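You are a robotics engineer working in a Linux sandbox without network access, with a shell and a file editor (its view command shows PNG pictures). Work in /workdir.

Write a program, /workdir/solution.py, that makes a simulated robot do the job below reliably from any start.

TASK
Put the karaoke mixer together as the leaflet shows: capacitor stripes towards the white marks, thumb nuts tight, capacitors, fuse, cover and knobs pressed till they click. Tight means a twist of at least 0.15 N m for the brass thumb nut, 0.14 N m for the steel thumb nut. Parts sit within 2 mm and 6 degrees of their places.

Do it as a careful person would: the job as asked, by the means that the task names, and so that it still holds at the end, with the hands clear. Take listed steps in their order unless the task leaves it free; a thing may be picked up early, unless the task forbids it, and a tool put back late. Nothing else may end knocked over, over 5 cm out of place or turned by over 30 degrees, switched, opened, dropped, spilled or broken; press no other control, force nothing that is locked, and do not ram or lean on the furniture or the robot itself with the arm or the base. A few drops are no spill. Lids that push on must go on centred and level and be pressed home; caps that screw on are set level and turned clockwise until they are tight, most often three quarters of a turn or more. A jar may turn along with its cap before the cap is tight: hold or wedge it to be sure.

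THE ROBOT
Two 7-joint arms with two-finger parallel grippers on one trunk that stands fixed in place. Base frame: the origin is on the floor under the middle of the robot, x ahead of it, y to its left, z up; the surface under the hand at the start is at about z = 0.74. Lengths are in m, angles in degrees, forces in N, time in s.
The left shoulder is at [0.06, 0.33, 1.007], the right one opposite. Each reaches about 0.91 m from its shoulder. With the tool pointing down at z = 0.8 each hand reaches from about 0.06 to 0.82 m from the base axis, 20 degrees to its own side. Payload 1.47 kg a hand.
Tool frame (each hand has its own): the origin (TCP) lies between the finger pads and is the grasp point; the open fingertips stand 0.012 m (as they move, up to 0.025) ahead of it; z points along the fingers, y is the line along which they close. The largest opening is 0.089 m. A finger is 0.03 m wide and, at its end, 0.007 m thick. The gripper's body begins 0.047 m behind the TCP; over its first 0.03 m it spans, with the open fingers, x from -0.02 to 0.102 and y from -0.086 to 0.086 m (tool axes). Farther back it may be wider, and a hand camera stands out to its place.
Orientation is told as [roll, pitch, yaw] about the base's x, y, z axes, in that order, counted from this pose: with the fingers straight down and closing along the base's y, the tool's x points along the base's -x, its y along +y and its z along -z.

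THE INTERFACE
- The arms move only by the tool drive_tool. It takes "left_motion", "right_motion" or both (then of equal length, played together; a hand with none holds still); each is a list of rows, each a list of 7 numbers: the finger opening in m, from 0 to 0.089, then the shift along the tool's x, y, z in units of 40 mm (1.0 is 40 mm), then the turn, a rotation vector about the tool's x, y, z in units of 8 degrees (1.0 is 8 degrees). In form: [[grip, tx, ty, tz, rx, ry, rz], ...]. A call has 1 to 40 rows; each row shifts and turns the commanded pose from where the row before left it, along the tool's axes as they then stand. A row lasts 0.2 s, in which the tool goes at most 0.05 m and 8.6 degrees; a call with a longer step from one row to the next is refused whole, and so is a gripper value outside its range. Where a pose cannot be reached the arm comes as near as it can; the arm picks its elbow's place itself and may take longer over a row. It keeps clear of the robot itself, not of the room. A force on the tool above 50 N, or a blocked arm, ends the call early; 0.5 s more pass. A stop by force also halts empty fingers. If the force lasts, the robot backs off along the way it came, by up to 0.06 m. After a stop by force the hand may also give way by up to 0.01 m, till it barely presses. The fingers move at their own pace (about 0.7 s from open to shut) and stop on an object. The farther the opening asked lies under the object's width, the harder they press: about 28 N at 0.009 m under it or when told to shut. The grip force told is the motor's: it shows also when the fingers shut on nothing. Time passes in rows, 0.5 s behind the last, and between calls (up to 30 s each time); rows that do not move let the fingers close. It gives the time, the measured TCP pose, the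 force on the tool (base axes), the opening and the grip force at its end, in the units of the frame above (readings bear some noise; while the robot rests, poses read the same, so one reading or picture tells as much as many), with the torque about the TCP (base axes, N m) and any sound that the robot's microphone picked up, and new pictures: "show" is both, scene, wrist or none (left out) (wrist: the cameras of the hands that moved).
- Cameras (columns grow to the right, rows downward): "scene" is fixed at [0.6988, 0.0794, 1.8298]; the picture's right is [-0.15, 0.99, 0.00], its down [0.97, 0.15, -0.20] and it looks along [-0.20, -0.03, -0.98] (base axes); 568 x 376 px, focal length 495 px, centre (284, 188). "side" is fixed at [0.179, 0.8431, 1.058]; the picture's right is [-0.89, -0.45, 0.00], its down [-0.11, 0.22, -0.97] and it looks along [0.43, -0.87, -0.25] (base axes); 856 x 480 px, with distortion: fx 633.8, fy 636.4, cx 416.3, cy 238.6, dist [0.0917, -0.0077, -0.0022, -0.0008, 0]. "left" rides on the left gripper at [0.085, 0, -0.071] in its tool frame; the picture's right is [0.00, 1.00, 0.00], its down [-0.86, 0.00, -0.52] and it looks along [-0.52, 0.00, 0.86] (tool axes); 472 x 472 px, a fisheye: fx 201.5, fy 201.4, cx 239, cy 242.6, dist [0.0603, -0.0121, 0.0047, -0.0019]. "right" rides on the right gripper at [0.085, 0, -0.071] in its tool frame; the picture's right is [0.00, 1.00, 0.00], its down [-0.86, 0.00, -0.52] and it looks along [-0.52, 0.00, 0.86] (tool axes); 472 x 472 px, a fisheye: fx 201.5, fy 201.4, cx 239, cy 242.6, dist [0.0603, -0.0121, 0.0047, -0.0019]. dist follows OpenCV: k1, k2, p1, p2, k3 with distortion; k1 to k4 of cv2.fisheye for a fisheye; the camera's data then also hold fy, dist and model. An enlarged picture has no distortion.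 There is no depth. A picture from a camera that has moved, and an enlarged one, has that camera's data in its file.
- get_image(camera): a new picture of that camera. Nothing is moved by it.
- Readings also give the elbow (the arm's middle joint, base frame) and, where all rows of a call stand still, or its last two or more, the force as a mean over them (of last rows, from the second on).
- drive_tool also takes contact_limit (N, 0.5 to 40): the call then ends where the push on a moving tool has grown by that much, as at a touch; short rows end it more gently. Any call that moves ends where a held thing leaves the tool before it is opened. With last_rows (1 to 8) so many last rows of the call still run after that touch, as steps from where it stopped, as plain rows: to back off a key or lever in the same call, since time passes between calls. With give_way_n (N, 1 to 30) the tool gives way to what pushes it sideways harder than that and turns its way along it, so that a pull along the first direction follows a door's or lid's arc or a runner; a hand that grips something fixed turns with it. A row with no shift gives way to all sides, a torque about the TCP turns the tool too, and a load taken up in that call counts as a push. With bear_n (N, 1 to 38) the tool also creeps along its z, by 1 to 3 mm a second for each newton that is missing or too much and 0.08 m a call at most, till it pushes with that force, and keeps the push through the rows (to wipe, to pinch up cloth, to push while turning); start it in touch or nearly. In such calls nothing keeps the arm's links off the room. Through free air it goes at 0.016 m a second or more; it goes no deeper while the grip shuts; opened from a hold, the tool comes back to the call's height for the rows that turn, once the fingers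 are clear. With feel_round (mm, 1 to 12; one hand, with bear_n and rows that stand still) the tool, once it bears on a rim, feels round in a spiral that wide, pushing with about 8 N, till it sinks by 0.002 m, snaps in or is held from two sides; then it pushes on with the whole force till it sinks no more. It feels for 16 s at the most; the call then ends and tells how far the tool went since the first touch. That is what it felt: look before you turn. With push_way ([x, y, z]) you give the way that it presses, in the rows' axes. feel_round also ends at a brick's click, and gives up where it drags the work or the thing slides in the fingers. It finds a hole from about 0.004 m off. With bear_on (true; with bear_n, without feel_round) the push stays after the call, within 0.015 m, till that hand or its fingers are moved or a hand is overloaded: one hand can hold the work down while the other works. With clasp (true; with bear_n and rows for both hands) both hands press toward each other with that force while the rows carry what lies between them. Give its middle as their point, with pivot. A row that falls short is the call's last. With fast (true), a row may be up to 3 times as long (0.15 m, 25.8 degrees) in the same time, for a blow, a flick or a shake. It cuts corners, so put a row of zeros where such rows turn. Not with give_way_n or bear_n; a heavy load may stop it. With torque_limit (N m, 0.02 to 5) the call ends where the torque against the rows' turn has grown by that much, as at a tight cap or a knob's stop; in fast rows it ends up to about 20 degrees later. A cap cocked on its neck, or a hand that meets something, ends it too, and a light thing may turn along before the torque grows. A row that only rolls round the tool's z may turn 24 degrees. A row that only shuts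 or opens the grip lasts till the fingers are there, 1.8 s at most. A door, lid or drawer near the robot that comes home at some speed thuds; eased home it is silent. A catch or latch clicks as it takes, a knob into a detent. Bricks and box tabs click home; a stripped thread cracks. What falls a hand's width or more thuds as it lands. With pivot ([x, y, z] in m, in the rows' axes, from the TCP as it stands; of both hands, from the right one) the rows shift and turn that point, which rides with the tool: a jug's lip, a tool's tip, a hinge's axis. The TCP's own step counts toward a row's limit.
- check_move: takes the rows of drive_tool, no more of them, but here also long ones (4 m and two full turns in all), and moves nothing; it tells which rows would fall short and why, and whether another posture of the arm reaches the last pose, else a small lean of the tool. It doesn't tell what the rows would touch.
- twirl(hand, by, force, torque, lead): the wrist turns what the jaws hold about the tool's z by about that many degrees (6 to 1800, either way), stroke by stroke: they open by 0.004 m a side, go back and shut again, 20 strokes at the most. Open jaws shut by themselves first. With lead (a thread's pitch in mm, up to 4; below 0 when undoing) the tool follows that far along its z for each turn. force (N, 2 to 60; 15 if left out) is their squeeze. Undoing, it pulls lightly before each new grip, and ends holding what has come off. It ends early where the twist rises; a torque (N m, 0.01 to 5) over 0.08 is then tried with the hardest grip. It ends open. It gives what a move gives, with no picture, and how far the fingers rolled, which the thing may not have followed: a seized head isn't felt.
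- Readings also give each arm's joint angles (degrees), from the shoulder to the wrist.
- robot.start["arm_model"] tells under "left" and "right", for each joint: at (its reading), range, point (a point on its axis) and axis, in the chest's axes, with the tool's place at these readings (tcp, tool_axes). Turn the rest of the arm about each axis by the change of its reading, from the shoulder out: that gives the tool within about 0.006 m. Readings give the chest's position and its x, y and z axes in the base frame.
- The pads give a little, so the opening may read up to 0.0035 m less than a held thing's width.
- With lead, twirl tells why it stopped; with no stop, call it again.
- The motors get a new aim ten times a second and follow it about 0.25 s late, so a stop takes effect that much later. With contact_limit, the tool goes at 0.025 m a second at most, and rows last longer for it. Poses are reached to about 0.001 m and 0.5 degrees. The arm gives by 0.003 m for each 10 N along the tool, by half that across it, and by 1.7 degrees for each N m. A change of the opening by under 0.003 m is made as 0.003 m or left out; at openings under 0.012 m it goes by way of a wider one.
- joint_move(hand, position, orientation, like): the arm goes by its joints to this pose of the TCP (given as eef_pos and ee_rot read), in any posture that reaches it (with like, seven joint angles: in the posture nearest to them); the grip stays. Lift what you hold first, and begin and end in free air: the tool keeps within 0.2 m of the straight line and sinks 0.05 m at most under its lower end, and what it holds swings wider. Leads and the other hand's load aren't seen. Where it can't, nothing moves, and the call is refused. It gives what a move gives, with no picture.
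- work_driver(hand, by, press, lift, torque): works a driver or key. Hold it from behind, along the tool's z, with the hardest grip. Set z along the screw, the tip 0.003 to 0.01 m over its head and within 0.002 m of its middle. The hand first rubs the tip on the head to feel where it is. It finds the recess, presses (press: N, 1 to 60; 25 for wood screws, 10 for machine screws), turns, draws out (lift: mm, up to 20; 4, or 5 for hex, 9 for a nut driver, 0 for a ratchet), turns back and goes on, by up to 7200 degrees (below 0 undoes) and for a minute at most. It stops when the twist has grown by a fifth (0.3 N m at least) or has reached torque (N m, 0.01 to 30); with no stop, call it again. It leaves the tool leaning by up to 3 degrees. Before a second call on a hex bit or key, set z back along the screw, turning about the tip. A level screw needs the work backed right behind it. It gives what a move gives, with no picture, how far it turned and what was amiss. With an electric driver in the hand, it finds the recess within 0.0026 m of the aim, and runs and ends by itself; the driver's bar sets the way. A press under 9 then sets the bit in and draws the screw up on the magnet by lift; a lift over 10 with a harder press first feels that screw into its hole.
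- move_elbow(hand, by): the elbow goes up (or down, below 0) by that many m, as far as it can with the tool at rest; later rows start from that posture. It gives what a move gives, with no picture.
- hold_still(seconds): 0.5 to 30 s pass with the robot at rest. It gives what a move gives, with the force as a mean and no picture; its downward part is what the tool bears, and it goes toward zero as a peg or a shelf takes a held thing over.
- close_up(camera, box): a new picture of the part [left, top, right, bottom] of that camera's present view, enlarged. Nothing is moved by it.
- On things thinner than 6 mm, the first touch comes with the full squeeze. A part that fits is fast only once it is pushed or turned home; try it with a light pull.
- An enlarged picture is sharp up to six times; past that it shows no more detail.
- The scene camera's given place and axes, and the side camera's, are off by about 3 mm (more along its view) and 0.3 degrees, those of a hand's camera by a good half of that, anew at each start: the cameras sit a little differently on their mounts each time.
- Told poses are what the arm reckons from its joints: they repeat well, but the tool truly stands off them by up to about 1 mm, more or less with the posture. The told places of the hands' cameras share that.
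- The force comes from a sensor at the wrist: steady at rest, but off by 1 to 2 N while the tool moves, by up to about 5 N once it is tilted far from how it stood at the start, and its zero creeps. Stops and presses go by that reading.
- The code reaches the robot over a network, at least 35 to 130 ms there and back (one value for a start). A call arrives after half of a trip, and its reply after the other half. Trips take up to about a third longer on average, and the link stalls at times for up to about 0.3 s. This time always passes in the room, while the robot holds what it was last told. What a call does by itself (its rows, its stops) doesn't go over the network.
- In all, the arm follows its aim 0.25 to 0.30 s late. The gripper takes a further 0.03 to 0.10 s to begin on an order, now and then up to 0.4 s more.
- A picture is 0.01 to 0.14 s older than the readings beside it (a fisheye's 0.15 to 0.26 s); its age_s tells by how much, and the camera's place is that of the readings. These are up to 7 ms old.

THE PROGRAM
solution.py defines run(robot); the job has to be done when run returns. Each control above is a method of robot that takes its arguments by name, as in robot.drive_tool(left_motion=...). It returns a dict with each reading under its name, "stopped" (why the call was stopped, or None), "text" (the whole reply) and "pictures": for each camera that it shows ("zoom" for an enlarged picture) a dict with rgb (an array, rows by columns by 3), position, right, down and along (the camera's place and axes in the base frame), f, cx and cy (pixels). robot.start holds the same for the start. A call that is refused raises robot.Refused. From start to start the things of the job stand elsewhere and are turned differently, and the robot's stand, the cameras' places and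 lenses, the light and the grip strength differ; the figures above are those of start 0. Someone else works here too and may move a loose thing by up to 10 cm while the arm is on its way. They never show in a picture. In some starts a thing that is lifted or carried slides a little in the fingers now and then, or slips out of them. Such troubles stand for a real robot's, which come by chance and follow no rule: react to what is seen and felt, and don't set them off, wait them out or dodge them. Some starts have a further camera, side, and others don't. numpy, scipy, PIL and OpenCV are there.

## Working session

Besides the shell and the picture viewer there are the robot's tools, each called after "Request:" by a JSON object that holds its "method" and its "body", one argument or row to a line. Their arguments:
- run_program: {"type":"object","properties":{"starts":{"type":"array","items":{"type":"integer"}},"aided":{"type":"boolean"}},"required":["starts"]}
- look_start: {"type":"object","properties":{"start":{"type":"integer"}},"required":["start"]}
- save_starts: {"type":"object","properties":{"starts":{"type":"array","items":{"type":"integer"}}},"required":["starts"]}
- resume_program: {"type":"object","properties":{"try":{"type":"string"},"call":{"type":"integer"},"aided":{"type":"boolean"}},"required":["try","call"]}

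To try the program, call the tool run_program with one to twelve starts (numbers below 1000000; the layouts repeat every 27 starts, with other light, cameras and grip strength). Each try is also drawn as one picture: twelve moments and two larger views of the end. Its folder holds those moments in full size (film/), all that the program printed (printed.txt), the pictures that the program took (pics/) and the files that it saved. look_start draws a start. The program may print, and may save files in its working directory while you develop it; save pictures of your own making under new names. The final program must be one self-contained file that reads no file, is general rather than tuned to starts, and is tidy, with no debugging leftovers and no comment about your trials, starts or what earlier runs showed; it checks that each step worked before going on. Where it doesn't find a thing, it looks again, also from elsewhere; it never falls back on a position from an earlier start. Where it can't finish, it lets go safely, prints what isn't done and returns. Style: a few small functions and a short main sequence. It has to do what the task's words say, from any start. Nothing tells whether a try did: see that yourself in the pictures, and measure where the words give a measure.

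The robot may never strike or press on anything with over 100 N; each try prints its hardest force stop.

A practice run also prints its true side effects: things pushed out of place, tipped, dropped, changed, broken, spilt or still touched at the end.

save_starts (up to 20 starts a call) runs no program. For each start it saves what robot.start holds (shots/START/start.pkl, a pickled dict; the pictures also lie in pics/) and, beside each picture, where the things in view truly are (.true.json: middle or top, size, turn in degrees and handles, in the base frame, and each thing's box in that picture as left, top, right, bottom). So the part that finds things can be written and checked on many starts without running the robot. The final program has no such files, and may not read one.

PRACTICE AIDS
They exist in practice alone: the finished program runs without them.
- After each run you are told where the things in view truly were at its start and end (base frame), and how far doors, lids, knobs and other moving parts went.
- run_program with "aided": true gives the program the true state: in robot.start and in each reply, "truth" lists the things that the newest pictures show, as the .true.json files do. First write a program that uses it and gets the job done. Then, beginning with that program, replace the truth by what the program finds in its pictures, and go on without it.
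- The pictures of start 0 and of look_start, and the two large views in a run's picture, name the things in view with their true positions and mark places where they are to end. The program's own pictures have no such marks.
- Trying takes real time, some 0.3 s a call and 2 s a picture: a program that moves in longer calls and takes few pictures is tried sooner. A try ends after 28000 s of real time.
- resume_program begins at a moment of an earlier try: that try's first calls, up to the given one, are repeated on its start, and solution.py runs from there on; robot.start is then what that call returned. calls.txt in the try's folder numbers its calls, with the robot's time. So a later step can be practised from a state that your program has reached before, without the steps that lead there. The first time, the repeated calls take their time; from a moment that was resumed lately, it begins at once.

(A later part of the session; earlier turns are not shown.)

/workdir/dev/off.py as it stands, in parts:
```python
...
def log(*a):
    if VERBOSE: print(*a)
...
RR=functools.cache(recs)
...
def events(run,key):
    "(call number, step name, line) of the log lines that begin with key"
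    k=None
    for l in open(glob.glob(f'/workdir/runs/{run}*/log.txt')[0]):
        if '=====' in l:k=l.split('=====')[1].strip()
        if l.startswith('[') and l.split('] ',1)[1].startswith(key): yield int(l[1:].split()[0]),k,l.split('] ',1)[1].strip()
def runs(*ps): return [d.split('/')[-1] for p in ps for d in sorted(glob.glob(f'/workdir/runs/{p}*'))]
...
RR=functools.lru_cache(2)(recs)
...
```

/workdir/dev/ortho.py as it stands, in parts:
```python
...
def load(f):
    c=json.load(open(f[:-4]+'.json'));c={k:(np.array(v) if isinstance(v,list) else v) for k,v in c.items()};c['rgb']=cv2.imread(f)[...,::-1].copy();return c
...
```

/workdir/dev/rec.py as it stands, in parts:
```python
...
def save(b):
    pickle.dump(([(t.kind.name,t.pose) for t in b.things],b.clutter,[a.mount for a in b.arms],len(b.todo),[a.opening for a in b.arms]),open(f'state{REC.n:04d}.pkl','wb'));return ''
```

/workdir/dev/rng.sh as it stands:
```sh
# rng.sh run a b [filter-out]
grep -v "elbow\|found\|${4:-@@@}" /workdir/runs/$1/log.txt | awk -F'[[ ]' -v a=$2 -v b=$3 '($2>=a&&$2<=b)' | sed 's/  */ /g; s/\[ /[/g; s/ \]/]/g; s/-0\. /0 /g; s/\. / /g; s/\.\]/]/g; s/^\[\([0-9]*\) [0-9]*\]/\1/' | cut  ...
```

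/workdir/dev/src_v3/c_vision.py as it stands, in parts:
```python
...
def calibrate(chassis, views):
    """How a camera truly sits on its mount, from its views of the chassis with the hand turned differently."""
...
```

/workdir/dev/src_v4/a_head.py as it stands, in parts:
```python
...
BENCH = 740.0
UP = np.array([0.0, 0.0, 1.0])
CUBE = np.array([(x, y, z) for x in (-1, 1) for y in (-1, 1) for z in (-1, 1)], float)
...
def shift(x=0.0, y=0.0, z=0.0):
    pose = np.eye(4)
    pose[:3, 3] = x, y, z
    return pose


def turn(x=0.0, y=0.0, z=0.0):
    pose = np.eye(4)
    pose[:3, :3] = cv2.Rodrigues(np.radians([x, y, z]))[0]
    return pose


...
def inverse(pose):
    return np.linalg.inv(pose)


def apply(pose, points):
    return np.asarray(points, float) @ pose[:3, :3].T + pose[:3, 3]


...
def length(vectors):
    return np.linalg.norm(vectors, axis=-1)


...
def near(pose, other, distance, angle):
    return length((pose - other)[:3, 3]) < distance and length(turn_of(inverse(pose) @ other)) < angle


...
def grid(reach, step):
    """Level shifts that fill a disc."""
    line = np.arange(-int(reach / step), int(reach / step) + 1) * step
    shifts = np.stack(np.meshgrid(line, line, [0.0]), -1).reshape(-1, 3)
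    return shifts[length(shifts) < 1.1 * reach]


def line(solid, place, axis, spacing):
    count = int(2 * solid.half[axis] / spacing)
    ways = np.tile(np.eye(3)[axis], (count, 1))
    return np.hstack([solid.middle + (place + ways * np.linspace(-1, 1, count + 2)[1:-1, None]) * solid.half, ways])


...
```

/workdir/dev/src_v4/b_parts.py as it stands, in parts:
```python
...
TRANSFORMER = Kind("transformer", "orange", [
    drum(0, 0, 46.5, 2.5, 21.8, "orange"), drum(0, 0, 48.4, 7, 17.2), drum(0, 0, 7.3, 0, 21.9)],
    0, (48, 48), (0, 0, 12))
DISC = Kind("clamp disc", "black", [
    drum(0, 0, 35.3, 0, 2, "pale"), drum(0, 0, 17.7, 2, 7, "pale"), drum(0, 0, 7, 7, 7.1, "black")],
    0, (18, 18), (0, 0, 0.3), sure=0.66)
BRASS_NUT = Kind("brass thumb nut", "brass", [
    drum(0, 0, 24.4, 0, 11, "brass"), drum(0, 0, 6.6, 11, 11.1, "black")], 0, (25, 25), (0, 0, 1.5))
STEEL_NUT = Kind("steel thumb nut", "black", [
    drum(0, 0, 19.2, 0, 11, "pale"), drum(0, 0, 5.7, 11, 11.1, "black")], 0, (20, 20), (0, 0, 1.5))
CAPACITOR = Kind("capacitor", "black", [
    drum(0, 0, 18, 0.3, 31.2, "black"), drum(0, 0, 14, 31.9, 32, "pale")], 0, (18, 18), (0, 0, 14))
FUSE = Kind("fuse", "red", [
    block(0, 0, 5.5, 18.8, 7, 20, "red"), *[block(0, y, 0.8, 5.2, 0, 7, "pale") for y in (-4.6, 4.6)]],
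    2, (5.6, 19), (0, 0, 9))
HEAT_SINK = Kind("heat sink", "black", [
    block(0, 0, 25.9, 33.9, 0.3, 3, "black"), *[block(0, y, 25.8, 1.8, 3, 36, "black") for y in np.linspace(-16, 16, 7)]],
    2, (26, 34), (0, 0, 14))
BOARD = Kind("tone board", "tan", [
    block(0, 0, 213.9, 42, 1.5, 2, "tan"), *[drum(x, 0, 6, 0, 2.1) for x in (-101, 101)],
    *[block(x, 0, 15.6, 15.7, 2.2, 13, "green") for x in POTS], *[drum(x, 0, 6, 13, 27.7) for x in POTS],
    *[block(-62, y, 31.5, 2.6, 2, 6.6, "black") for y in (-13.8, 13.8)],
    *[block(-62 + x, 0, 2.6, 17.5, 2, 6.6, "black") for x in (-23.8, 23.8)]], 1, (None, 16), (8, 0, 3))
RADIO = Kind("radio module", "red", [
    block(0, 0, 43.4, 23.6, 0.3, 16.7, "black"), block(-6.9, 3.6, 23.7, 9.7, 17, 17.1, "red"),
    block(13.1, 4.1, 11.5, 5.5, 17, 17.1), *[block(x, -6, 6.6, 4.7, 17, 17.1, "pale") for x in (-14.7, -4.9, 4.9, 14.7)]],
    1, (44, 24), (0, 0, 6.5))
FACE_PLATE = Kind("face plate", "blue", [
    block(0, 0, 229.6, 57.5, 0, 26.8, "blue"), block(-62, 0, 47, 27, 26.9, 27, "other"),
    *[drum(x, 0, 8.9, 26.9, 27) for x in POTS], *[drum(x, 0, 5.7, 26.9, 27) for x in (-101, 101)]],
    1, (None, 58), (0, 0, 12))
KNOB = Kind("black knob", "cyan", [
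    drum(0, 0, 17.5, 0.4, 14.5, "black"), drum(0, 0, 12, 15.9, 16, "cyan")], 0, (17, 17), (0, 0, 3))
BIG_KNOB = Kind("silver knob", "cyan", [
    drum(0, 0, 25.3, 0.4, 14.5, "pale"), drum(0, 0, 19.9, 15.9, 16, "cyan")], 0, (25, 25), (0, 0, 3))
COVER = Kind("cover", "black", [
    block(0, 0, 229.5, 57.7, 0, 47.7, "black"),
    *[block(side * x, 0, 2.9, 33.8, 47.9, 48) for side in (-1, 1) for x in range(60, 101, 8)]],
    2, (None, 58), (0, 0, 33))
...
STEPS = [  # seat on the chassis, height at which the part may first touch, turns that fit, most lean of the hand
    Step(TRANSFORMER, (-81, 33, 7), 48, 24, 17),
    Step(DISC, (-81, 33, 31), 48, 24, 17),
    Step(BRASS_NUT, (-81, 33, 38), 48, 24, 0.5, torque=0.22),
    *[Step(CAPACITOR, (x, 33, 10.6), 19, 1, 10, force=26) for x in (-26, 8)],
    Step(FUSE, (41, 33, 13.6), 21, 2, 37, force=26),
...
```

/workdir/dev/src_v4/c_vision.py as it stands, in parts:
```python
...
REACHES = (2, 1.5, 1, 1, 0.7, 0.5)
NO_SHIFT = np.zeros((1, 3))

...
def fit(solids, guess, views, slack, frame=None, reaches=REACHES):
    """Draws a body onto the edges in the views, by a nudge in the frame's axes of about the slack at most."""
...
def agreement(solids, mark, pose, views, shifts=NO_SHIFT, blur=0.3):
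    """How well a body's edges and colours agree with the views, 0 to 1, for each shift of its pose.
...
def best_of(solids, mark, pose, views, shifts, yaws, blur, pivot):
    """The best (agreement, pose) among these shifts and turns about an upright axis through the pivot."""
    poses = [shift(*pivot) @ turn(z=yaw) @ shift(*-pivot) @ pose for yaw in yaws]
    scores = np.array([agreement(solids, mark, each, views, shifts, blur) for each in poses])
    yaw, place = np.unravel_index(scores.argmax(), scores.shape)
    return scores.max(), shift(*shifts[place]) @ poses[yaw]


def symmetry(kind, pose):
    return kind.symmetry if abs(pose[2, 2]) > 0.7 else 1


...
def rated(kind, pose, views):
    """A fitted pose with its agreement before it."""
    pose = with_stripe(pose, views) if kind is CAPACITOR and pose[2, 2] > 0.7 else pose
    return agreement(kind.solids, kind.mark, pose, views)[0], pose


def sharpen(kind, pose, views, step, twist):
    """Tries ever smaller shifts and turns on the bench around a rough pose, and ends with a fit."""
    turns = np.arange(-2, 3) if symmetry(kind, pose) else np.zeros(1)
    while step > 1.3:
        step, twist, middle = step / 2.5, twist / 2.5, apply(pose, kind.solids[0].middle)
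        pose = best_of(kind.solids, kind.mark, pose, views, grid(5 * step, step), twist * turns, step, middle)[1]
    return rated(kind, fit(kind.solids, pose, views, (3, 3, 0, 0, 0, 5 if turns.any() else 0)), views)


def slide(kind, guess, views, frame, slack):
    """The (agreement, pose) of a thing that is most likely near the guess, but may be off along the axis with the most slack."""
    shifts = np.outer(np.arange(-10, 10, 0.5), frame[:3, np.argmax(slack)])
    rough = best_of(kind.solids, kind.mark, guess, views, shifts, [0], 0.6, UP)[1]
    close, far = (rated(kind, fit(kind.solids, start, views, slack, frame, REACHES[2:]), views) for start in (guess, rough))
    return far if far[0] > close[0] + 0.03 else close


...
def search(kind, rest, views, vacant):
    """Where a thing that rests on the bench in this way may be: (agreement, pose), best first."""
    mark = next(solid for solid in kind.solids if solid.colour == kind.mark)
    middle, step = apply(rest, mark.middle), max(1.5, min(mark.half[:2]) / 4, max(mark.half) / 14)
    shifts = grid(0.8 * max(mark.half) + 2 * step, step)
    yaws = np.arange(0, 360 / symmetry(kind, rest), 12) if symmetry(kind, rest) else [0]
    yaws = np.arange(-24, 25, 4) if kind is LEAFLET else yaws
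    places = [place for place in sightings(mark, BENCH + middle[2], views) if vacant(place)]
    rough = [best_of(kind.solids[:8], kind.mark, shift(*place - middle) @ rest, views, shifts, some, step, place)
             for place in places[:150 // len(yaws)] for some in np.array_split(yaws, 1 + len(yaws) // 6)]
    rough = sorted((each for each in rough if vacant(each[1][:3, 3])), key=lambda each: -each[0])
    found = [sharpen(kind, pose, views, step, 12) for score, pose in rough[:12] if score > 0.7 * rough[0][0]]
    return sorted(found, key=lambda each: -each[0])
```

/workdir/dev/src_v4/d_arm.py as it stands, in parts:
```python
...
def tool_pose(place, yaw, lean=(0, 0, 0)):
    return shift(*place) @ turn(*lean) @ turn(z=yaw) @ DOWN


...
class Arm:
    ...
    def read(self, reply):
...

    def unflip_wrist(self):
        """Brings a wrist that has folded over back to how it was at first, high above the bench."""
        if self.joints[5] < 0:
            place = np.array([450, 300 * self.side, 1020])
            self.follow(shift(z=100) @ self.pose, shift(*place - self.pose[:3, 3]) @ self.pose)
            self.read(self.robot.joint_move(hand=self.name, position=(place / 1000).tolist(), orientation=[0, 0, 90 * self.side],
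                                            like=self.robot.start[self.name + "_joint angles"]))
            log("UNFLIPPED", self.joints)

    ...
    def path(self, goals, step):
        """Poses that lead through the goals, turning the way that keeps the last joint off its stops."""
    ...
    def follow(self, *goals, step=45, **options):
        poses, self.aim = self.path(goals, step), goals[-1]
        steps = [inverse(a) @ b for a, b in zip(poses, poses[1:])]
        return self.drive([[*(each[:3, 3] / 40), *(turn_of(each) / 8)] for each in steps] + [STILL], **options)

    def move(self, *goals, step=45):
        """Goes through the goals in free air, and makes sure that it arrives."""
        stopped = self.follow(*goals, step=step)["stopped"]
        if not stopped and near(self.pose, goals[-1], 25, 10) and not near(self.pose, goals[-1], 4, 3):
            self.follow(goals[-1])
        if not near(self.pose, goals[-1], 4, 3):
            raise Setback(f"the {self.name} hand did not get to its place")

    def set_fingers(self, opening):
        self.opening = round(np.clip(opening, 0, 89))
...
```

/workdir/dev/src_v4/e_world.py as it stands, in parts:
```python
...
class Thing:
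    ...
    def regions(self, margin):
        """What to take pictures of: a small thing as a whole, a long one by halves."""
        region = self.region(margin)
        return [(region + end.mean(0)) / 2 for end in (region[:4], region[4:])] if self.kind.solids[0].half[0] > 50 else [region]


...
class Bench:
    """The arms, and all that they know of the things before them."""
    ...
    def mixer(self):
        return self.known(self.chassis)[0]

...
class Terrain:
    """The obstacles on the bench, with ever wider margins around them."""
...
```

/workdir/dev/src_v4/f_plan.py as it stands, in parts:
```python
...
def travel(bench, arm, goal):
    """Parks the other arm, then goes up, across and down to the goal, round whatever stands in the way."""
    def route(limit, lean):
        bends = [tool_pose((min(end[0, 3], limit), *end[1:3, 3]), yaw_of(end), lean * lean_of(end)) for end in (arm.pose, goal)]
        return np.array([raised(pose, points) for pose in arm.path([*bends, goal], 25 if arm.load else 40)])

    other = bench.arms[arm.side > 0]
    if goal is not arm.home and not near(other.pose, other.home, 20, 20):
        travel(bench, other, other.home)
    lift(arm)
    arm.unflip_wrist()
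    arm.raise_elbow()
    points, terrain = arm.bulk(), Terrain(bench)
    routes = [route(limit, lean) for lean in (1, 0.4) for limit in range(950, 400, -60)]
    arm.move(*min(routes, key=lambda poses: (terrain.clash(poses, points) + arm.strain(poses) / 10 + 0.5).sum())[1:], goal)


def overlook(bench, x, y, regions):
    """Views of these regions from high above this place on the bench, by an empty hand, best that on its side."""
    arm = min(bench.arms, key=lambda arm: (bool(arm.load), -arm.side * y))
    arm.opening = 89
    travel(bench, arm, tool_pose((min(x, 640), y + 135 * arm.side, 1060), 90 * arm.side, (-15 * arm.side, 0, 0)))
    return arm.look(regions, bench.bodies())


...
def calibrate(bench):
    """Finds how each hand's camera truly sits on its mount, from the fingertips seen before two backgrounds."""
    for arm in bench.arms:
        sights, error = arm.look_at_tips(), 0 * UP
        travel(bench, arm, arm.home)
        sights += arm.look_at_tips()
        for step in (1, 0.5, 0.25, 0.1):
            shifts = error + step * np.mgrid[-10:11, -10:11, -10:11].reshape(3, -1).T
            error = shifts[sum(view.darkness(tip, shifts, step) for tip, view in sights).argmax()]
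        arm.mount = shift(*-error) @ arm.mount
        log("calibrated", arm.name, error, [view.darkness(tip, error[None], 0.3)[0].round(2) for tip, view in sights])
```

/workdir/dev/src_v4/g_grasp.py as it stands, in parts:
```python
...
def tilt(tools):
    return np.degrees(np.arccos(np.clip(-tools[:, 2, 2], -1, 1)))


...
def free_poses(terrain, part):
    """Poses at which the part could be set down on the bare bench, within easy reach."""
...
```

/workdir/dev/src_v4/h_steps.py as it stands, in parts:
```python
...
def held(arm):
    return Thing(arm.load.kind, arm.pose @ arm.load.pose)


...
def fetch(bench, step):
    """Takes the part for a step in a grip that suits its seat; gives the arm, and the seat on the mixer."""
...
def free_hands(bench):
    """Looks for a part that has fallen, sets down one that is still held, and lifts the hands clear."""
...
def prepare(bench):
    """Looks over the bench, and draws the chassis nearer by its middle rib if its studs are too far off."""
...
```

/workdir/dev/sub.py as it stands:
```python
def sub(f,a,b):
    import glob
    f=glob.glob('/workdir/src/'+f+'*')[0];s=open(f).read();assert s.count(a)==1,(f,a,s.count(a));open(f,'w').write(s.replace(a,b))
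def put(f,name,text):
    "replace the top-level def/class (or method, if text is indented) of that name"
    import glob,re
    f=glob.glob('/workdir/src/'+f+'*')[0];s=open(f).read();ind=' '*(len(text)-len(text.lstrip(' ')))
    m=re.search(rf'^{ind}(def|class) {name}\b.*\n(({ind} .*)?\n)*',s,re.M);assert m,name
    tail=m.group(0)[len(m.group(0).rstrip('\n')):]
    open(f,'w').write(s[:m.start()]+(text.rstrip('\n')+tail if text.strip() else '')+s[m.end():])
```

View /workdir/pics/m.png

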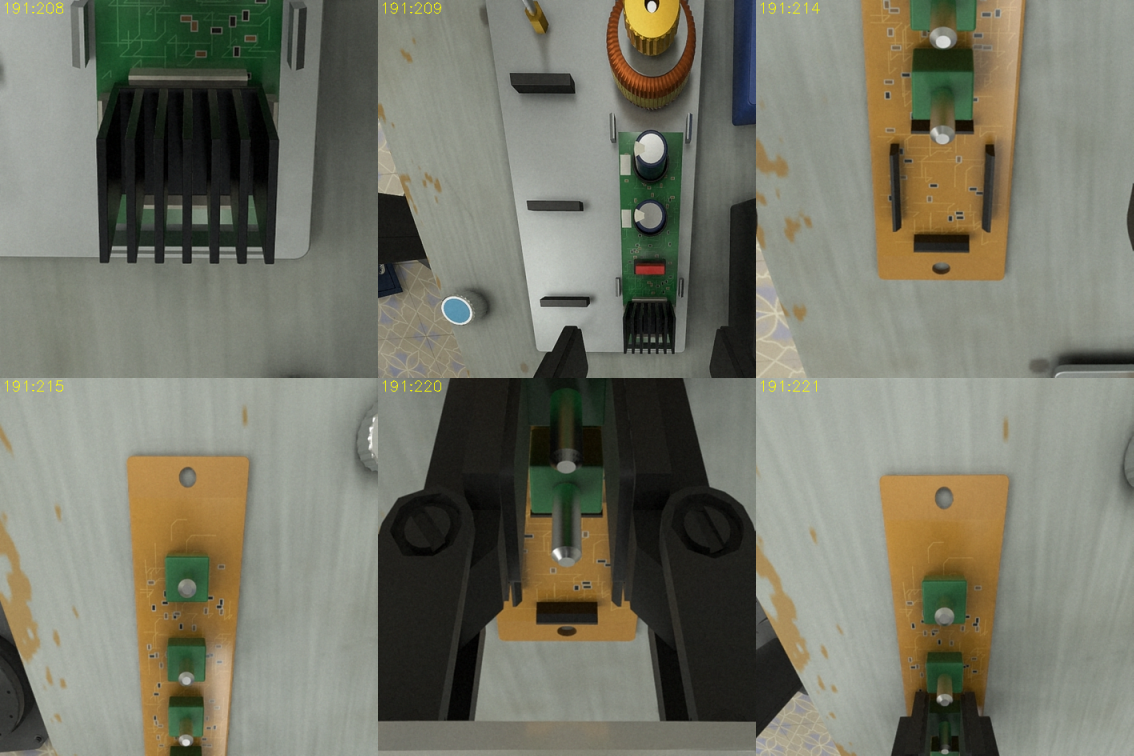

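```bash
cd /workdir && cat > dev/drops.py <<'E'
exec(open('/workdir/dev/off.py').read())
for run in runs(*sys.argv[1:]):
    if not os.path.exists(f'/workdir/runs/{run}/log.txt'):continue
    for n,k,l in events(run,'SETBACK'):
        if 'left the fingers' not in l:continue
        R=RR(run);r=R[n][2];h='left' if 'left_motion' in R[n][1] else 'right';row=re.findall(r'stopped in row (\d+)',r['text'])
        g=max(i for i in range(n) if len(R[i][1].get(h+'_motion',[]))==1);P=np.multiply(r[h+'_eef_pos'],1e3);G=np.multiply(R[g][2][h+'_eef_pos'],1e3)
        T=[t for i in range(n+1,min(n+8,len(R))) for t in R[i][2].get('truth') or [] if k.split()[-1] in t['name']]
        t=min(T,key=lambda t:length(np.multiply(t['centre'],1e3)[:2]-P[:2])) if T else {}
        print(run[:3],run[-3:],n,k,'row',*row,'of',len(R[n][1][h+'_motion']),'from grip',(P-G).round(),'tilt',t.get('tilt'),t.get('foot_top_z'))
E
python3 dev/drops.py 015 016 017 018 021 022 025; ls -d runs/01[5678]* runs/02[125]* | wc -l; sh dev/rng.sh 025_start198 296 372 'plan\|before\|eased\|at pick\|inspect' | cut -c1-110; sh dev/rng.sh 025_start202 278 300 'plan\|before\|eased\|at pick\|inspect' | cut -c1-110
```

```text
018 136 453 cover row 6 of 6 from grip [-2. -0. 60.] tilt None None
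018 138 307 face plate row 2 of 2 from grip [ 0. -0. 63.] tilt 0 [0.74, 0.767]
021 148 74 clamp disc row 5 of 6 from grip [-1.  0. 48.] tilt 0 [0.74, 0.747]
021 149 112 brass thumb nut row 4 of 16 from grip [ -8. -63.  59.] tilt 0 [0.74, 0.751]
022 166 259 tone board row 9 of 29 from grip [   6. -148.   75.] tilt 0 [0.74, 0.769]
022 184 118 brass thumb nut row 11 of 16 from grip [  30. -256.   60.] tilt 0 [0.74, 0.751]
025 191 223 tone board row 16 of 24 from grip [  30. -203.   59.] tilt 12 [0.74, 0.814]
025 198 369 face plate row 6 of 6 from grip [-0.  0. 61.] tilt 0 [0.74, 0.767]
025 198 384 face plate row 5 of 6 from grip [ 1. -0. 51.] tilt 0 [0.74, 0.767]
57
299 gripped 24.1 24
301 at grip 0 [-0.2 0 0] [0 0 -0] 0.76 24.1
306 in hand 0 [0 0 0] [0 0 0] 0.72 24.1
306 mixer 0.41 [-1.3 -0.1 -0] -0.1
308 lowered [0.8 0.5 5.2]
309 bore 8 {} [641.6 69.6 797.2] [-1.7, 0.2, 7.1]
311 lowered [0 -0.2 4.8]
312 bore 8 {} [641.8 69 797.3] [-1.1, -0.2, 7.2]
314 lowered [0.1 0.3 4.8]
315 > drive_tool the right tool went since the first touch: [-0.0011, -0.0018, -0.0003]
315 bore 8 {'feel_round': 3} [640.3 67.4 797.1] [-1.9, -0.5, 8.1]
317 lowered [0.3 0.1 4.6]
317 SUNK 0 [-0.5 -1.4 4.6]
317 SETBACK it does not go into its seat
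321 lowered [-0.4 0.1 13.9]
323 ===== radio module 
330 gripped 24.1 24
332 at grip 0 [0 0 0] [0 0 0] 0.85 24.1
338 in hand 0 [0 0 0] [0 0 0] 0.71 24.1
338 mixer 0.43 [0.4 -1.3 0] 0.6
340 lowered [0.3 0 -0.1]
340 SUNK 0 [0.3 0 -0.1]
346 mixer 0.5 [-0.1 0 0] 0.0
346 CHECK radio module 0 [0.1 0 -0.4] [0 0 0.1] 0.81
346 ===== face plate 
353 gripped 61.9 58
356 lowered [0.9 0.7 12.6]
365 gripped 58.1 58
368 at grip 0 [0.1 -0.1 0.1] [0.1 0 -0.2] 0.85 58.1
369 > drive_tool stopped in row 6 (left hand): the held thing left the tool; the commanded pose is now the mea
369 SETBACK the face plate left the fingers
279 gripped 60.4 58
282 at grip 0 [1.5 0.4 -1.2] [-0.9 1.4 -0.5] 0.64 60.4
288 in hand 0 [0.5 -0.1 -0.3] [0.2 0.2 -0.1] 0.64 60.4
288 mixer 0.44 [0.3 0.4 0] 0.2
290 lowered [-0.1 -1.1 2.3]
291 bore 8 {} [505.3 5 781] [-3.0, 0.7, 6.9]
293 lowered [0.4 -0.4 2.1]
294 bore 8 {} [505.3 4.5 780.8] [-3.9, 1.8, 6.0]
296 lowered [0.2 -0.6 2.2]
297 > drive_tool the left tool went since the first touch: [-0.0018, 0.0026, 0.0002]
297 bore 8 {'feel_round': 3} [503.6 6.3 781.2] [7.3, 6.3, 7.8]
299 lowered [0.1 0.1 2.4]
299 SUNK 0 [-3.2 -0.8 2.4]
299 SETBACK it does not go into its seat
```

```bash
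cd /workdir && cat > /tmp/e.py <<'E'
exec(open('dev/sub.py').read())
# wrist: only after a move that fell short
put('d','unflip_wrist','''    def unflip_wrist(self):
        """Brings a wrist that has folded over back to how it was at first, high above the bench."""
        place, yaw = np.array([480, 300 * self.side, 1020]), 90 * self.side
        self.follow(shift(z=100) @ self.pose, tool_pose(place, yaw))
        self.read(self.robot.joint_move(hand=self.name, position=(place / 1000).tolist(), orientation=[0, 0, yaw],
                                        like=self.robot.start[self.name + "_joint angles"]))
        log("UNFLIPPED", self.joints)
''')
sub('f','    arm.unflip_wrist()\n','')
sub('d','''        if not near(self.pose, goals[-1], 4, 3):
            raise''','''        if not near(self.pose, goals[-1], 4, 3):
            if self.joints[5] < 0:
                self.unflip_wrist()
            raise''')
# turns about any axis
put('c','best_of','''def best_of(kind, pose, views, shifts, blur, turns=NONE, pivot=UP):
    """The best (agreement, pose) among these shifts and these turns about the pivot."""
    poses = [shift(*pivot) @ turn(*by) @ shift(*-pivot) @ pose for by in turns]
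    scores = np.array([agreement(kind.solids, kind.mark, each, views, shifts, blur) for each in poses])
    best, place = np.unravel_index(scores.argmax(), scores.shape)
    return scores.max(), shift(*shifts[place]) @ poses[best]
''')
s=open('src/c_vision.py').read().replace('NO_SHIFT','NONE');open('src/c_vision.py','w').write(s)
sub('c','turns = np.arange(-2, 3) if symmetry(kind, pose) else np.zeros(1)','turns = np.outer(range(-2, 3), UP) if symmetry(kind, pose) else NONE')
sub('c','best_of(kind.solids, kind.mark, pose, views, grid(5 * step, step), twist * turns, step, middle)','best_of(kind, pose, views, grid(5 * step, step), step, twist * turns, middle)')
sub('c','best_of(kind.solids, kind.mark, guess, views, shifts, [0], 0.6, UP)','best_of(kind, guess, views, shifts, 0.6)')
sub('c','''    rough = [best_of(kind.solids[:8], kind.mark, shift(*place - middle) @ rest, views, shifts, some, step, place)
''','''    sketch = replace(kind, solids=kind.solids[:8])
    rough = [best_of(sketch, shift(*place - middle) @ rest, views, shifts, step, np.outer(some, UP), place)
''')
sub('c','''def slide(kind''','''def tumble(kind, pose, views):
    """Like sharpen, for a thing that may lie at any height and tilt. It takes views from several sides."""
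    size = max(kind.solids[0].half)
    for step in np.geomspace(2 + size / 20, 0.7, 7):
        for axis in pose[:3, :3].T:
            turns, middle = np.outer(range(-2, 3), axis) * step * 80 / (size + 10), apply(pose, kind.solids[0].middle)
            pose = best_of(kind, pose, views, lattice(2, step), step, turns, middle)[1]
    return rated(kind, fit(kind.solids, pose, views, (2, 2, 2, 3, 3, 3)), views)


def slide(kind''')
sub('a','''def line(solid''','''def lattice(count, step):
    """Shifts that fill a cube, so many steps to each side."""
    return step * np.array(list(product(range(-count, count + 1), repeat=3)))


def line(solid''')
sub('f','error + step * np.mgrid[-10:11, -10:11, -10:11].reshape(3, -1).T','error + lattice(10, step)')
E
python3 /tmp/e.py; cat > /tmp/x.py <<'E'
def _run(robot):
    import os
    rng=np.random.default_rng(int(os.getcwd()[-3:]))
    b=Bench(robot);calibrate(b);prepare(b)
    kinds=[[CAPACITOR,KNOB,STEEL_NUT,DISC,RADIO,BOARD],[CAPACITOR,HEAT_SINK,BRASS_NUT,BIG_KNOB,KNOB,FACE_PLATE],[KNOB,CAPACITOR,FUSE,STEEL_NUT,TRANSFORMER,COVER]][int(os.getcwd()[-3:])%3]
    for j,kind in enumerate(kinds):
        try:
            step=[s for s in STEPS if s.kind is kind][0];arm,seat=fetch(b,step)
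            if j<2: P=shift(z=60)@free_poses(Terrain(b),arm.load)[36*j];P[:3,:3]=held(arm).pose[:3,:3]
            else: P=shift(*apply(b.mixer.pose,(rng.uniform(-100,100),rng.uniform(-55,30),60)));P[:3,:3]=(b.mixer.pose@seat@turn(z=rng.uniform(-25,25)))[:3,:3]
            G=P@inverse(arm.load.pose);travel(b,arm,shift(-25,0,0)@G);lost=Thing(kind,P);arm.load=None;arm.opening=round(arm.width+10);arm.follow(shift(15,0,0)@G,step=20)
            x,y=P[:2,3];n=[]
            for dx,dy in((0,-150),(0,150),(-200,0)):
                v=overlook(b,max(400,min(x,640)+dx),y+dy,[r.mean(0)*(1,1,0)+BENCH*UP+CUBE*(135,135,0) for r in lost.regions(40)]);n+=list(range(REC.n-len(v)+1,REC.n+1))
            log('DROP',kind.name,'|',*n,save(b))
        except Setback as e: log('SETBACK',e);free_hands(b)
E
sh dev/build.sh /tmp/x.py
```

```text
(no output)
```

Request:
{"method": "run_program", "body": {
  "starts": [108,109,110,111,113,115,118,119,123],
  "aided": true
}}

```text
start 108: the program ran to its end; ended at 293 s after 189 calls; force stops 0; side effects: none; picture: runs/026_start108/film.png
truly, at the start (base frame, m): mixer chassis middle [0.537, 0.003, 0.764], turned -89.0 degrees; ring transformer middle [0.46, 0.196, 0.752], turned 7.0 degrees; clamp disc middle [0.732, 0.359, 0.743], turned 162.0 degrees; black heat sink middle [0.459, -0.221, 0.758], turned 151.0 degrees; brown tone board middle [0.584, 0.315, 0.754], turned -2.0 degrees; radio module middle [0.428, -0.036, 0.748], turned 115.0 degrees; blue face plate middle [0.66, 0.12, 0.753], turned -90.0 degrees; brass thumb nut middle [0.742, 0.273, 0.745], turned 149.0 degrees; blue capacitor middle [0.546, -0.268, 0.756], turned -174.0 degrees; blue capacitor middle [0.484, -0.382, 0.756],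 turned 118.0 degrees; red fuse middle [0.453, -0.164, 0.743], turned 178.0 degrees; steel thumb nut middle [0.603, 0.251, 0.745], turned 81.0 degrees; steel thumb nut middle [0.582, 0.422, 0.745], turned -164.0 degrees; black knob middle [0.542, -0.44, 0.748], turned -32.0 degrees; black knob middle [0.587, -0.153, 0.748], turned -158.0 degrees; black knob middle [0.549, -0.223, 0.748], turned -90.0 degrees
truly, at the end (base frame, m): mixer chassis middle [0.537, 0.003, 0.764], turned -89.0 degrees; ring transformer middle [0.46, 0.196, 0.752], turned 7.0 degrees; clamp disc middle [0.476, 0.032, 0.751], turned -127.0 degrees; black heat sink middle [0.459, -0.221, 0.758], turned 151.0 degrees; brown tone board middle [0.507, -0.019, 0.787], turned -85.0 degrees; radio module middle [0.537, -0.001, 0.755], turned -89.0 degrees; blue face plate middle [0.66, 0.12, 0.753], turned -90.0 degrees; brass thumb nut middle [0.742, 0.273, 0.745], turned 149.0 degrees; blue capacitor middle [0.546, -0.268, 0.756], turned -174.0 degrees; blue capacitor middle [0.397, 0.034, 0.756], turned 120.0 degrees; red fuse middle [0.453, -0.164, 0.743], turned 178.0 degrees; steel thumb nut middle [0.603, 0.251, 0.745], turned 81.0 degrees; steel thumb nut middle [0.516, -0.068, 0.762], turned 75.0 degrees; black knob middle [0.542, -0.44, 0.748], turned -32.0 degrees; black knob middle [0.506, -0.178, 0.748], turned -17.0 degrees; black knob middle [0.549, -0.223, 0.748], turned -90.0 degrees

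start 109: the program ran to its end; ended at 267 s after 168 calls; force stops 0; side effects: none; picture: runs/026_start109/film.png
truly, at the start (base frame, m): mixer chassis middle [0.645, -0.085, 0.764], turned -89.0 degrees; ring transformer middle [0.631, 0.084, 0.752], turned -97.0 degrees; clamp disc middle [0.675, 0.203, 0.743], turned -124.0 degrees; black heat sink middle [0.616, -0.246, 0.758], turned 77.0 degrees; brown tone board middle [0.537, 0.192, 0.754], turned -94.0 degrees; radio module middle [0.694, -0.362, 0.748], turned -135.0 degrees; blue face plate middle [0.76, 0.07, 0.753], turned -90.0 degrees; brass thumb nut middle [0.798, 0.278, 0.745], turned -169.0 degrees; blue capacitor middle [0.525, -0.064, 0.756], turned -140.0 degrees; blue capacitor middle [0.535, -0.182, 0.756], turned 47.0 degrees; red fuse middle [0.597, -0.307, 0.743], turned -4.0 degrees; steel thumb nut middle [0.721, 0.288, 0.745], turned 143.0 degrees; steel thumb nut middle [0.695, 0.098, 0.745], turned 162.0 degrees; black knob middle [0.629, -0.445, 0.748], turned 172.0 degrees; black knob middle [0.524, 0.031, 0.748], turned -27.0 degrees; black knob middle [0.704, -0.269, 0.748], turned -100.0 degrees
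truly, at the end (base frame, m): mixer chassis middle [0.645, -0.085, 0.764], turned -89.0 degrees; ring transformer middle [0.631, 0.084, 0.752], turned -97.0 degrees; clamp disc middle [0.675, 0.203, 0.743], turned -124.0 degrees; black heat sink middle [0.627, -0.385, 0.758], turned 90.0 degrees; brown tone board middle [0.537, 0.192, 0.754], turned -94.0 degrees; radio module middle [0.694, -0.362, 0.748], turned -135.0 degrees; blue face plate middle [0.596, -0.015, 0.769], turned -81.0 degrees; brass thumb nut middle [0.638, -0.098, 0.753], turned -178.0 degrees; blue capacitor middle [0.525, -0.064, 0.756], turned -140.0 degrees; blue capacitor middle [0.66, -0.315, 0.756], turned -60.0 degrees; red fuse middle [0.597, -0.307, 0.743], turned -4.0 degrees; steel thumb nut middle [0.721, 0.288, 0.745], turned 143.0 degrees; steel thumb nut middle [0.695, 0.098, 0.745], turned 162.0 degrees; black knob middle [0.629, -0.445, 0.748], turned 172.0 degrees; black knob middle [0.51, -0.036, 0.748], turned -12.0 degrees; black knob middle [0.704, -0.269, 0.748], turned -100.0 degrees

start 110: the program ran to its end; ended at 307 s after 193 calls; force stops 0; side effects: ma face nut1 on the floor; ma knob0 on the floor; ma knob3 on the floor; picture: runs/026_start110/film.png
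truly, at the start (base frame, m): mixer chassis middle [0.638, -0.04, 0.764], turned -95.0 degrees; ring transformer middle [0.658, 0.179, 0.752], turned 118.0 degrees; clamp disc middle [0.728, 0.399, 0.743], turned -149.0 degrees; black heat sink middle [0.778, -0.363, 0.758], turned -36.0 degrees; brown tone board middle [0.561, 0.237, 0.754], turned 83.0 degrees; radio module middle [0.642, -0.406, 0.748], turned 95.0 degrees; blue face plate middle [0.76, 0.12, 0.753], turned -90.0 degrees; brass thumb nut middle [0.713, 0.271, 0.745], turned -7.0 degrees; blue capacitor middle [0.537, -0.408, 0.756], turned 148.0 degrees; blue capacitor middle [0.623, -0.204, 0.756], turned -84.0 degrees; red fuse middle [0.595, -0.244, 0.743], turned 126.0 degrees; steel thumb nut middle [0.64, 0.341, 0.745], turned -24.0 degrees; steel thumb nut middle [0.874, 0.247, 0.745], turned 100.0 degrees; black knob middle [0.686, -0.21, 0.748], turned 121.0 degrees; black knob middle [0.725, -0.318, 0.748], turned -169.0 degrees; black knob middle [0.546, -0.246, 0.748], turned 32.0 degrees
truly, at the end (base frame, m): mixer chassis middle [0.638, -0.04, 0.764], turned -95.0 degrees; ring transformer middle [0.648, 0.045, 0.771], turned -118.0 degrees; clamp disc middle [0.728, 0.399, 0.743], turned -149.0 degrees; black heat sink middle [0.778, -0.363, 0.758], turned -36.0 degrees; brown tone board middle [0.561, 0.237, 0.754], turned 83.0 degrees; radio module middle [0.642, -0.406, 0.748], turned 95.0 degrees; blue face plate middle [0.76, 0.12, 0.753], turned -90.0 degrees; brass thumb nut middle [0.713, 0.271, 0.745], turned -7.0 degrees; blue capacitor middle [0.537, -0.408, 0.756], turned 148.0 degrees; blue capacitor middle [0.624, -0.204, 0.756], turned -86.0 degrees; red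 fuse middle [0.058, -0.143, 0.056], turned 119.0 degrees; steel thumb nut middle [0.64, 0.341, 0.745], turned -24.0 degrees; steel thumb nut middle [-0.035, -0.222, 0.006], turned -74.0 degrees; black knob middle [0.4, -0.006, 0.008], turned 155.0 degrees; black knob middle [0.725, -0.318, 0.748], turned -169.0 degrees; black knob middle [0.546, -0.246, 0.748], turned 32.0 degrees

start 111: the program ran to its end; ended at 335 s after 201 calls; force stops 0; side effects: ma capacitor0 on the floor; picture: runs/026_start111/film.png
truly, at the start (base frame, m): mixer chassis middle [0.588, -0.101, 0.764], turned -93.0 degrees; ring transformer middle [0.6, 0.269, 0.752], turned -135.0 degrees; clamp disc middle [0.781, 0.151, 0.743], turned 174.0 degrees; black heat sink middle [0.475, -0.134, 0.758], turned -83.0 degrees; brown tone board middle [0.513, 0.22, 0.754], turned -89.0 degrees; radio module middle [0.584, -0.31, 0.748], turned 20.0 degrees; blue face plate middle [0.71, 0.061, 0.753], turned -89.0 degrees; brass thumb nut middle [0.594, 0.156, 0.745], turned -140.0 degrees; blue capacitor middle [0.609, -0.431, 0.756], turned -83.0 degrees; blue capacitor middle [0.654, -0.247, 0.756], turned 17.0 degrees; red fuse middle [0.703, -0.375, 0.743], turned 4.0 degrees; steel thumb nut middle [0.834, 0.229, 0.745], turned -107.0 degrees; steel thumb nut middle [0.521, 0.366, 0.745], turned -1.0 degrees; black knob middle [0.763, -0.417, 0.748], turned -79.0 degrees; black knob middle [0.757, -0.356, 0.748], turned 77.0 degrees; black knob middle [0.606, -0.259, 0.748], turned -75.0 degrees
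truly, at the end (base frame, m): mixer chassis middle [0.588, -0.101, 0.764], turned -93.0 degrees; ring transformer middle [0.6, 0.269, 0.752], turned -135.0 degrees; clamp disc middle [0.577, -0.135, 0.751], turned 106.0 degrees; black heat sink middle [0.475, -0.134, 0.758], turned -83.0 degrees; brown tone board middle [0.518, -0.036, 0.762], turned -93.0 degrees; radio module middle [0.583, -0.148, 0.761], turned -120.0 degrees; blue face plate middle [0.71, 0.061, 0.753], turned -89.0 degrees; brass thumb nut middle [0.594, 0.156, 0.745], turned -140.0 degrees; blue capacitor middle [0.318, -0.063, 0.009], turned -112.0 degrees; blue capacitor middle [0.654, -0.247, 0.756], turned 17.0 degrees; red fuse middle [0.703, -0.375, 0.743], turned 4.0 degrees; steel thumb nut middle [0.496, -0.027, 0.746], turned -115.0 degrees; steel thumb nut middle [0.521, 0.366, 0.745], turned -1.0 degrees; black knob middle [0.763, -0.417, 0.748], turned -79.0 degrees; black knob middle [0.757, -0.356, 0.748], turned 77.0 degrees; black knob middle [0.584, -0.183, 0.755], turned -91.0 degrees

start 113: the program ran to its end; ended at 344 s after 226 calls; force stops 0; side effects: ma transformer on the floor; picture: runs/026_start113/film.png
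truly, at the start (base frame, m): mixer chassis middle [0.534, 0.013, 0.764], turned -89.0 degrees; ring transformer middle [0.566, 0.467, 0.752], turned 120.0 degrees; clamp disc middle [0.581, 0.355, 0.743], turned 157.0 degrees; black heat sink middle [0.526, -0.322, 0.758], turned 73.0 degrees; brown tone board middle [0.465, 0.292, 0.754], turned -90.0 degrees; radio module middle [0.655, -0.311, 0.748], turned -95.0 degrees; blue face plate middle [0.655, 0.223, 0.753], turned -92.0 degrees; brass thumb nut middle [0.588, 0.234, 0.745], turned 42.0 degrees; blue capacitor middle [0.56, -0.156, 0.756], turned -60.0 degrees; blue capacitor middle [0.423, -0.357, 0.756], turned 80.0 degrees; red fuse middle [0.472, -0.3, 0.743], turned 141.0 degrees; steel thumb nut middle [0.743, 0.286, 0.745], turned 55.0 degrees; steel thumb nut middle [0.408, 0.335, 0.745], turned -169.0 degrees; black knob middle [0.513, -0.264, 0.748], turned 44.0 degrees; black knob middle [0.478, -0.371, 0.748], turned -167.0 degrees; black knob middle [0.434, -0.064, 0.748], turned 33.0 degrees
truly, at the end (base frame, m): mixer chassis middle [0.534, 0.013, 0.764], turned -89.0 degrees; ring transformer middle [0.807, -0.087, 0.024], turned 43.0 degrees; clamp disc middle [0.581, 0.355, 0.743], turned 157.0 degrees; black heat sink middle [0.526, -0.322, 0.758], turned 73.0 degrees; brown tone board middle [0.465, 0.292, 0.754], turned -90.0 degrees; radio module middle [0.655, -0.311, 0.748], turned -95.0 degrees; blue face plate middle [0.655, 0.223, 0.753], turned -92.0 degrees; brass thumb nut middle [0.588, 0.234, 0.745], turned 42.0 degrees; blue capacitor middle [0.56, -0.156, 0.756], turned -60.0 degrees; blue capacitor middle [0.506, 0.181, 0.749], turned 82.0 degrees; red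 fuse middle [0.432, 0.105, 0.749], turned -107.0 degrees; steel thumb nut middle [0.743, 0.286, 0.745], turned 55.0 degrees; steel thumb nut middle [0.494, -0.011, 0.753], turned -133.0 degrees; black knob middle [0.513, -0.264, 0.748], turned 44.0 degrees; black knob middle [0.478, -0.371, 0.748], turned -167.0 degrees; black knob middle [0.398, -0.03, 0.748], turned 14.0 degrees

start 115: the program ran to its end; ended at 279 s after 179 calls; force stops 0; side effects: none; picture: runs/026_start115/film.png
truly, at the start (base frame, m): mixer chassis middle [0.534, -0.123, 0.764], turned -84.0 degrees; ring transformer middle [0.533, 0.329, 0.752], turned 158.0 degrees; clamp disc middle [0.746, 0.284, 0.743], turned -176.0 degrees; black heat sink middle [0.544, -0.447, 0.758], turned -33.0 degrees; brown tone board middle [0.444, 0.155, 0.754], turned -91.0 degrees; radio module middle [0.57, -0.29, 0.748], turned 64.0 degrees; blue face plate middle [0.703, 0.167, 0.753], turned 9.0 degrees; brass thumb nut middle [0.418, -0.082, 0.745], turned 129.0 degrees; blue capacitor middle [0.478, -0.311, 0.756], turned -167.0 degrees; blue capacitor middle [0.686, -0.41, 0.756], turned -28.0 degrees; red fuse middle [0.431, -0.518, 0.743], turned 81.0 degrees; steel thumb nut middle [0.413, -0.026, 0.745], turned -162.0 degrees; steel thumb nut middle [0.51, 0.192, 0.745], turned -168.0 degrees; black knob middle [0.534, -0.39, 0.748], turned -117.0 degrees; black knob middle [0.46, -0.463, 0.748], turned -179.0 degrees; black knob middle [0.58, -0.376, 0.748], turned -149.0 degrees
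truly, at the end (base frame, m): mixer chassis middle [0.534, -0.123, 0.764], turned -84.0 degrees; ring transformer middle [0.533, 0.329, 0.752], turned 158.0 degrees; clamp disc middle [0.746, 0.284, 0.743], turned -176.0 degrees; black heat sink middle [0.562, 0.07, 0.758], turned -30.0 degrees; brown tone board middle [0.444, 0.155, 0.754], turned -91.0 degrees; radio module middle [0.57, -0.29, 0.748], turned 64.0 degrees; blue face plate middle [0.458, -0.107, 0.765], turned -101.0 degrees; brass thumb nut middle [0.506, -0.17, 0.753], turned 176.0 degrees; blue capacitor middle [0.478, -0.311, 0.756], turned -167.0 degrees; blue capacitor middle [0.433, -0.026, 0.749], turned -23.0 degrees; red fuse middle [0.431, -0.518, 0.743], turned 81.0 degrees; steel thumb nut middle [0.413, -0.026, 0.745], turned -163.0 degrees; steel thumb nut middle [0.51, 0.192, 0.745], turned -168.0 degrees; black knob middle [0.534, -0.39, 0.748], turned -117.0 degrees; black knob middle [0.493, -0.15, 0.755], turned -167.0 degrees; black knob middle [0.58, -0.376, 0.748], turned -149.0 degrees

start 118: the program ran to its end; ended at 94 s after 53 calls; force stops 0; side effects: ma capacitor1 is still touched; picture: runs/026_start118/film.png
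truly, at the start (base frame, m): mixer chassis middle [0.574, -0.113, 0.764], turned -97.0 degrees; ring transformer middle [0.61, 0.062, 0.752], turned -68.0 degrees; clamp disc middle [0.695, 0.32, 0.743], turned -50.0 degrees; black heat sink middle [0.603, -0.519, 0.758], turned -14.0 degrees; brown tone board middle [0.493, 0.172, 0.754], turned -94.0 degrees; radio module middle [0.685, -0.507, 0.748], turned 30.0 degrees; blue face plate middle [0.7, 0.041, 0.753], turned -91.0 degrees; brass thumb nut middle [0.774, 0.163, 0.745], turned 145.0 degrees; blue capacitor middle [0.539, -0.308, 0.756], turned -110.0 degrees; blue capacitor middle [0.643, -0.306, 0.756], turned 94.0 degrees; red fuse middle [0.461, -0.062, 0.743], turned 77.0 degrees; steel thumb nut middle [0.579, 0.134, 0.745], turned 43.0 degrees; steel thumb nut middle [0.836, 0.123, 0.745], turned -77.0 degrees; black knob middle [0.637, -0.411, 0.748], turned -115.0 degrees; black knob middle [0.488, -0.3, 0.748], turned -57.0 degrees; black knob middle [0.579, -0.287, 0.748], turned -128.0 degrees
truly, at the end (base frame, m): mixer chassis middle [0.574, -0.113, 0.764], turned -97.0 degrees; ring transformer middle [0.61, 0.062, 0.752], turned -68.0 degrees; clamp disc middle [0.695, 0.32, 0.743], turned -50.0 degrees; black heat sink middle [0.603, -0.519, 0.758], turned -14.0 degrees; brown tone board middle [0.493, 0.172, 0.754], turned -94.0 degrees; radio module middle [0.685, -0.507, 0.748], turned 30.0 degrees; blue face plate middle [0.7, 0.041, 0.753], turned -91.0 degrees; brass thumb nut middle [0.774, 0.163, 0.745], turned 145.0 degrees; blue capacitor middle [0.539, -0.308, 0.756], turned -110.0 degrees; blue capacitor middle [0.536, 0.21, 0.815], turned -90.0 degrees; red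 fuse middle [0.461, -0.062, 0.743], turned 77.0 degrees; steel thumb nut middle [0.579, 0.134, 0.745], turned 43.0 degrees; steel thumb nut middle [0.836, 0.123, 0.745], turned -77.0 degrees; black knob middle [0.637, -0.411, 0.748], turned -115.0 degrees; black knob middle [0.488, -0.3, 0.748], turned -57.0 degrees; black knob middle [0.579, -0.287, 0.748], turned -128.0 degrees

start 119: the program ran to its end; ended at 270 s after 186 calls; force stops 0; side effects: ma cover on the floor; picture: runs/026_start119/film.png
truly, at the start (base frame, m): mixer chassis middle [0.487, -0.084, 0.764], turned -88.0 degrees; ring transformer middle [0.526, 0.159, 0.752], turned -20.0 degrees; clamp disc middle [0.797, 0.318, 0.743], turned 137.0 degrees; black heat sink middle [0.746, -0.401, 0.758], turned -142.0 degrees; brown tone board middle [0.445, 0.224, 0.754], turned 90.0 degrees; radio module middle [0.533, -0.354, 0.748], turned 87.0 degrees; blue face plate middle [0.667, 0.04, 0.753], turned -93.0 degrees; brass thumb nut middle [0.688, 0.391, 0.745], turned -143.0 degrees; blue capacitor middle [0.486, -0.406, 0.756], turned 158.0 degrees; blue capacitor middle [0.674, -0.438, 0.756], turned 28.0 degrees; red fuse middle [0.677, -0.373, 0.743], turned -139.0 degrees; steel thumb nut middle [0.775, 0.205, 0.745], turned 161.0 degrees; steel thumb nut middle [0.539, 0.09, 0.745], turned 145.0 degrees; black knob middle [0.701, -0.311, 0.748], turned 162.0 degrees; black knob middle [0.523, -0.449, 0.748], turned -130.0 degrees; black knob middle [0.567, -0.259, 0.748], turned 63.0 degrees
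truly, at the end (base frame, m): mixer chassis middle [0.488, -0.084, 0.764], turned -88.0 degrees; ring transformer middle [0.399, -0.098, 0.754], turned 75.0 degrees; clamp disc middle [0.797, 0.318, 0.743], turned 137.0 degrees; black heat sink middle [0.746, -0.401, 0.758], turned -142.0 degrees; brown tone board middle [0.445, 0.224, 0.754], turned 90.0 degrees; radio module middle [0.533, -0.354, 0.748], turned 87.0 degrees; blue face plate middle [0.667, 0.04, 0.753], turned -93.0 degrees; brass thumb nut middle [0.688, 0.391, 0.745], turned -143.0 degrees; blue capacitor middle [0.486, -0.406, 0.756], turned 158.0 degrees; blue capacitor middle [0.573, -0.107, 0.749], turned -89.0 degrees; red fuse middle [0.474, -0.18, 0.75], turned 147.0 degrees; steel thumb nut middle [0.775, 0.205, 0.745], turned 161.0 degrees; steel thumb nut middle [0.482, -0.004, 0.753], turned -117.0 degrees; black knob middle [0.701, -0.311, 0.748], turned 162.0 degrees; black knob middle [0.523, -0.449, 0.748], turned -130.0 degrees; black knob middle [0.569, -0.001, 0.748], turned 59.0 degrees

start 123: the program ran to its end; ended at 264 s after 172 calls; force stops 0; side effects: none; picture: runs/026_start123/film.png
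truly, at the start (base frame, m): mixer chassis middle [0.575, 0.03, 0.764], turned -90.0 degrees; ring transformer middle [0.707, 0.454, 0.752], turned 112.0 degrees; clamp disc middle [0.79, 0.42, 0.743], turned 68.0 degrees; black heat sink middle [0.626, -0.293, 0.758], turned 167.0 degrees; brown tone board middle [0.503, 0.307, 0.754], turned -89.0 degrees; radio module middle [0.51, -0.179, 0.748], turned 179.0 degrees; blue face plate middle [0.701, 0.202, 0.753], turned -88.0 degrees; brass thumb nut middle [0.625, 0.312, 0.745], turned -39.0 degrees; blue capacitor middle [0.595, -0.199, 0.756], turned 21.0 degrees; blue capacitor middle [0.502, -0.124, 0.756], turned 52.0 degrees; red fuse middle [0.475, -0.354, 0.743], turned 100.0 degrees; steel thumb nut middle [0.482, 0.144, 0.745], turned -94.0 degrees; steel thumb nut middle [0.602, 0.247, 0.745], turned 114.0 degrees; black knob middle [0.637, -0.36, 0.748], turned -152.0 degrees; black knob middle [0.471, -0.021, 0.748], turned 37.0 degrees; black knob middle [0.575, -0.158, 0.748], turned -130.0 degrees
truly, at the end (base frame, m): mixer chassis middle [0.575, 0.03, 0.764], turned -90.0 degrees; ring transformer middle [0.707, 0.454, 0.752], turned 112.0 degrees; clamp disc middle [0.507, 0.093, 0.749], turned 27.0 degrees; black heat sink middle [0.626, -0.293, 0.758], turned 167.0 degrees; brown tone board middle [0.511, -0.062, 0.768], turned -74.0 degrees; radio module middle [0.598, -0.215, 0.748], turned 179.0 degrees; blue face plate middle [0.701, 0.202, 0.753], turned -88.0 degrees; brass thumb nut middle [0.625, 0.312, 0.745], turned -39.0 degrees; blue capacitor middle [0.524, -0.152, 0.749], turned 87.0 degrees; blue capacitor middle [0.501, -0.124, 0.756], turned 52.0 degrees; red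 fuse middle [0.475, -0.354, 0.743], turned 100.0 degrees; steel thumb nut middle [0.467, -0.011, 0.746], turned -24.0 degrees; steel thumb nut middle [0.602, 0.247, 0.745], turned 114.0 degrees; black knob middle [0.637, -0.36, 0.748], turned -152.0 degrees; black knob middle [0.59, 0.385, 0.748], turned -173.0 degrees; black knob middle [0.576, -0.161, 0.748], turned -130.0 degrees
```

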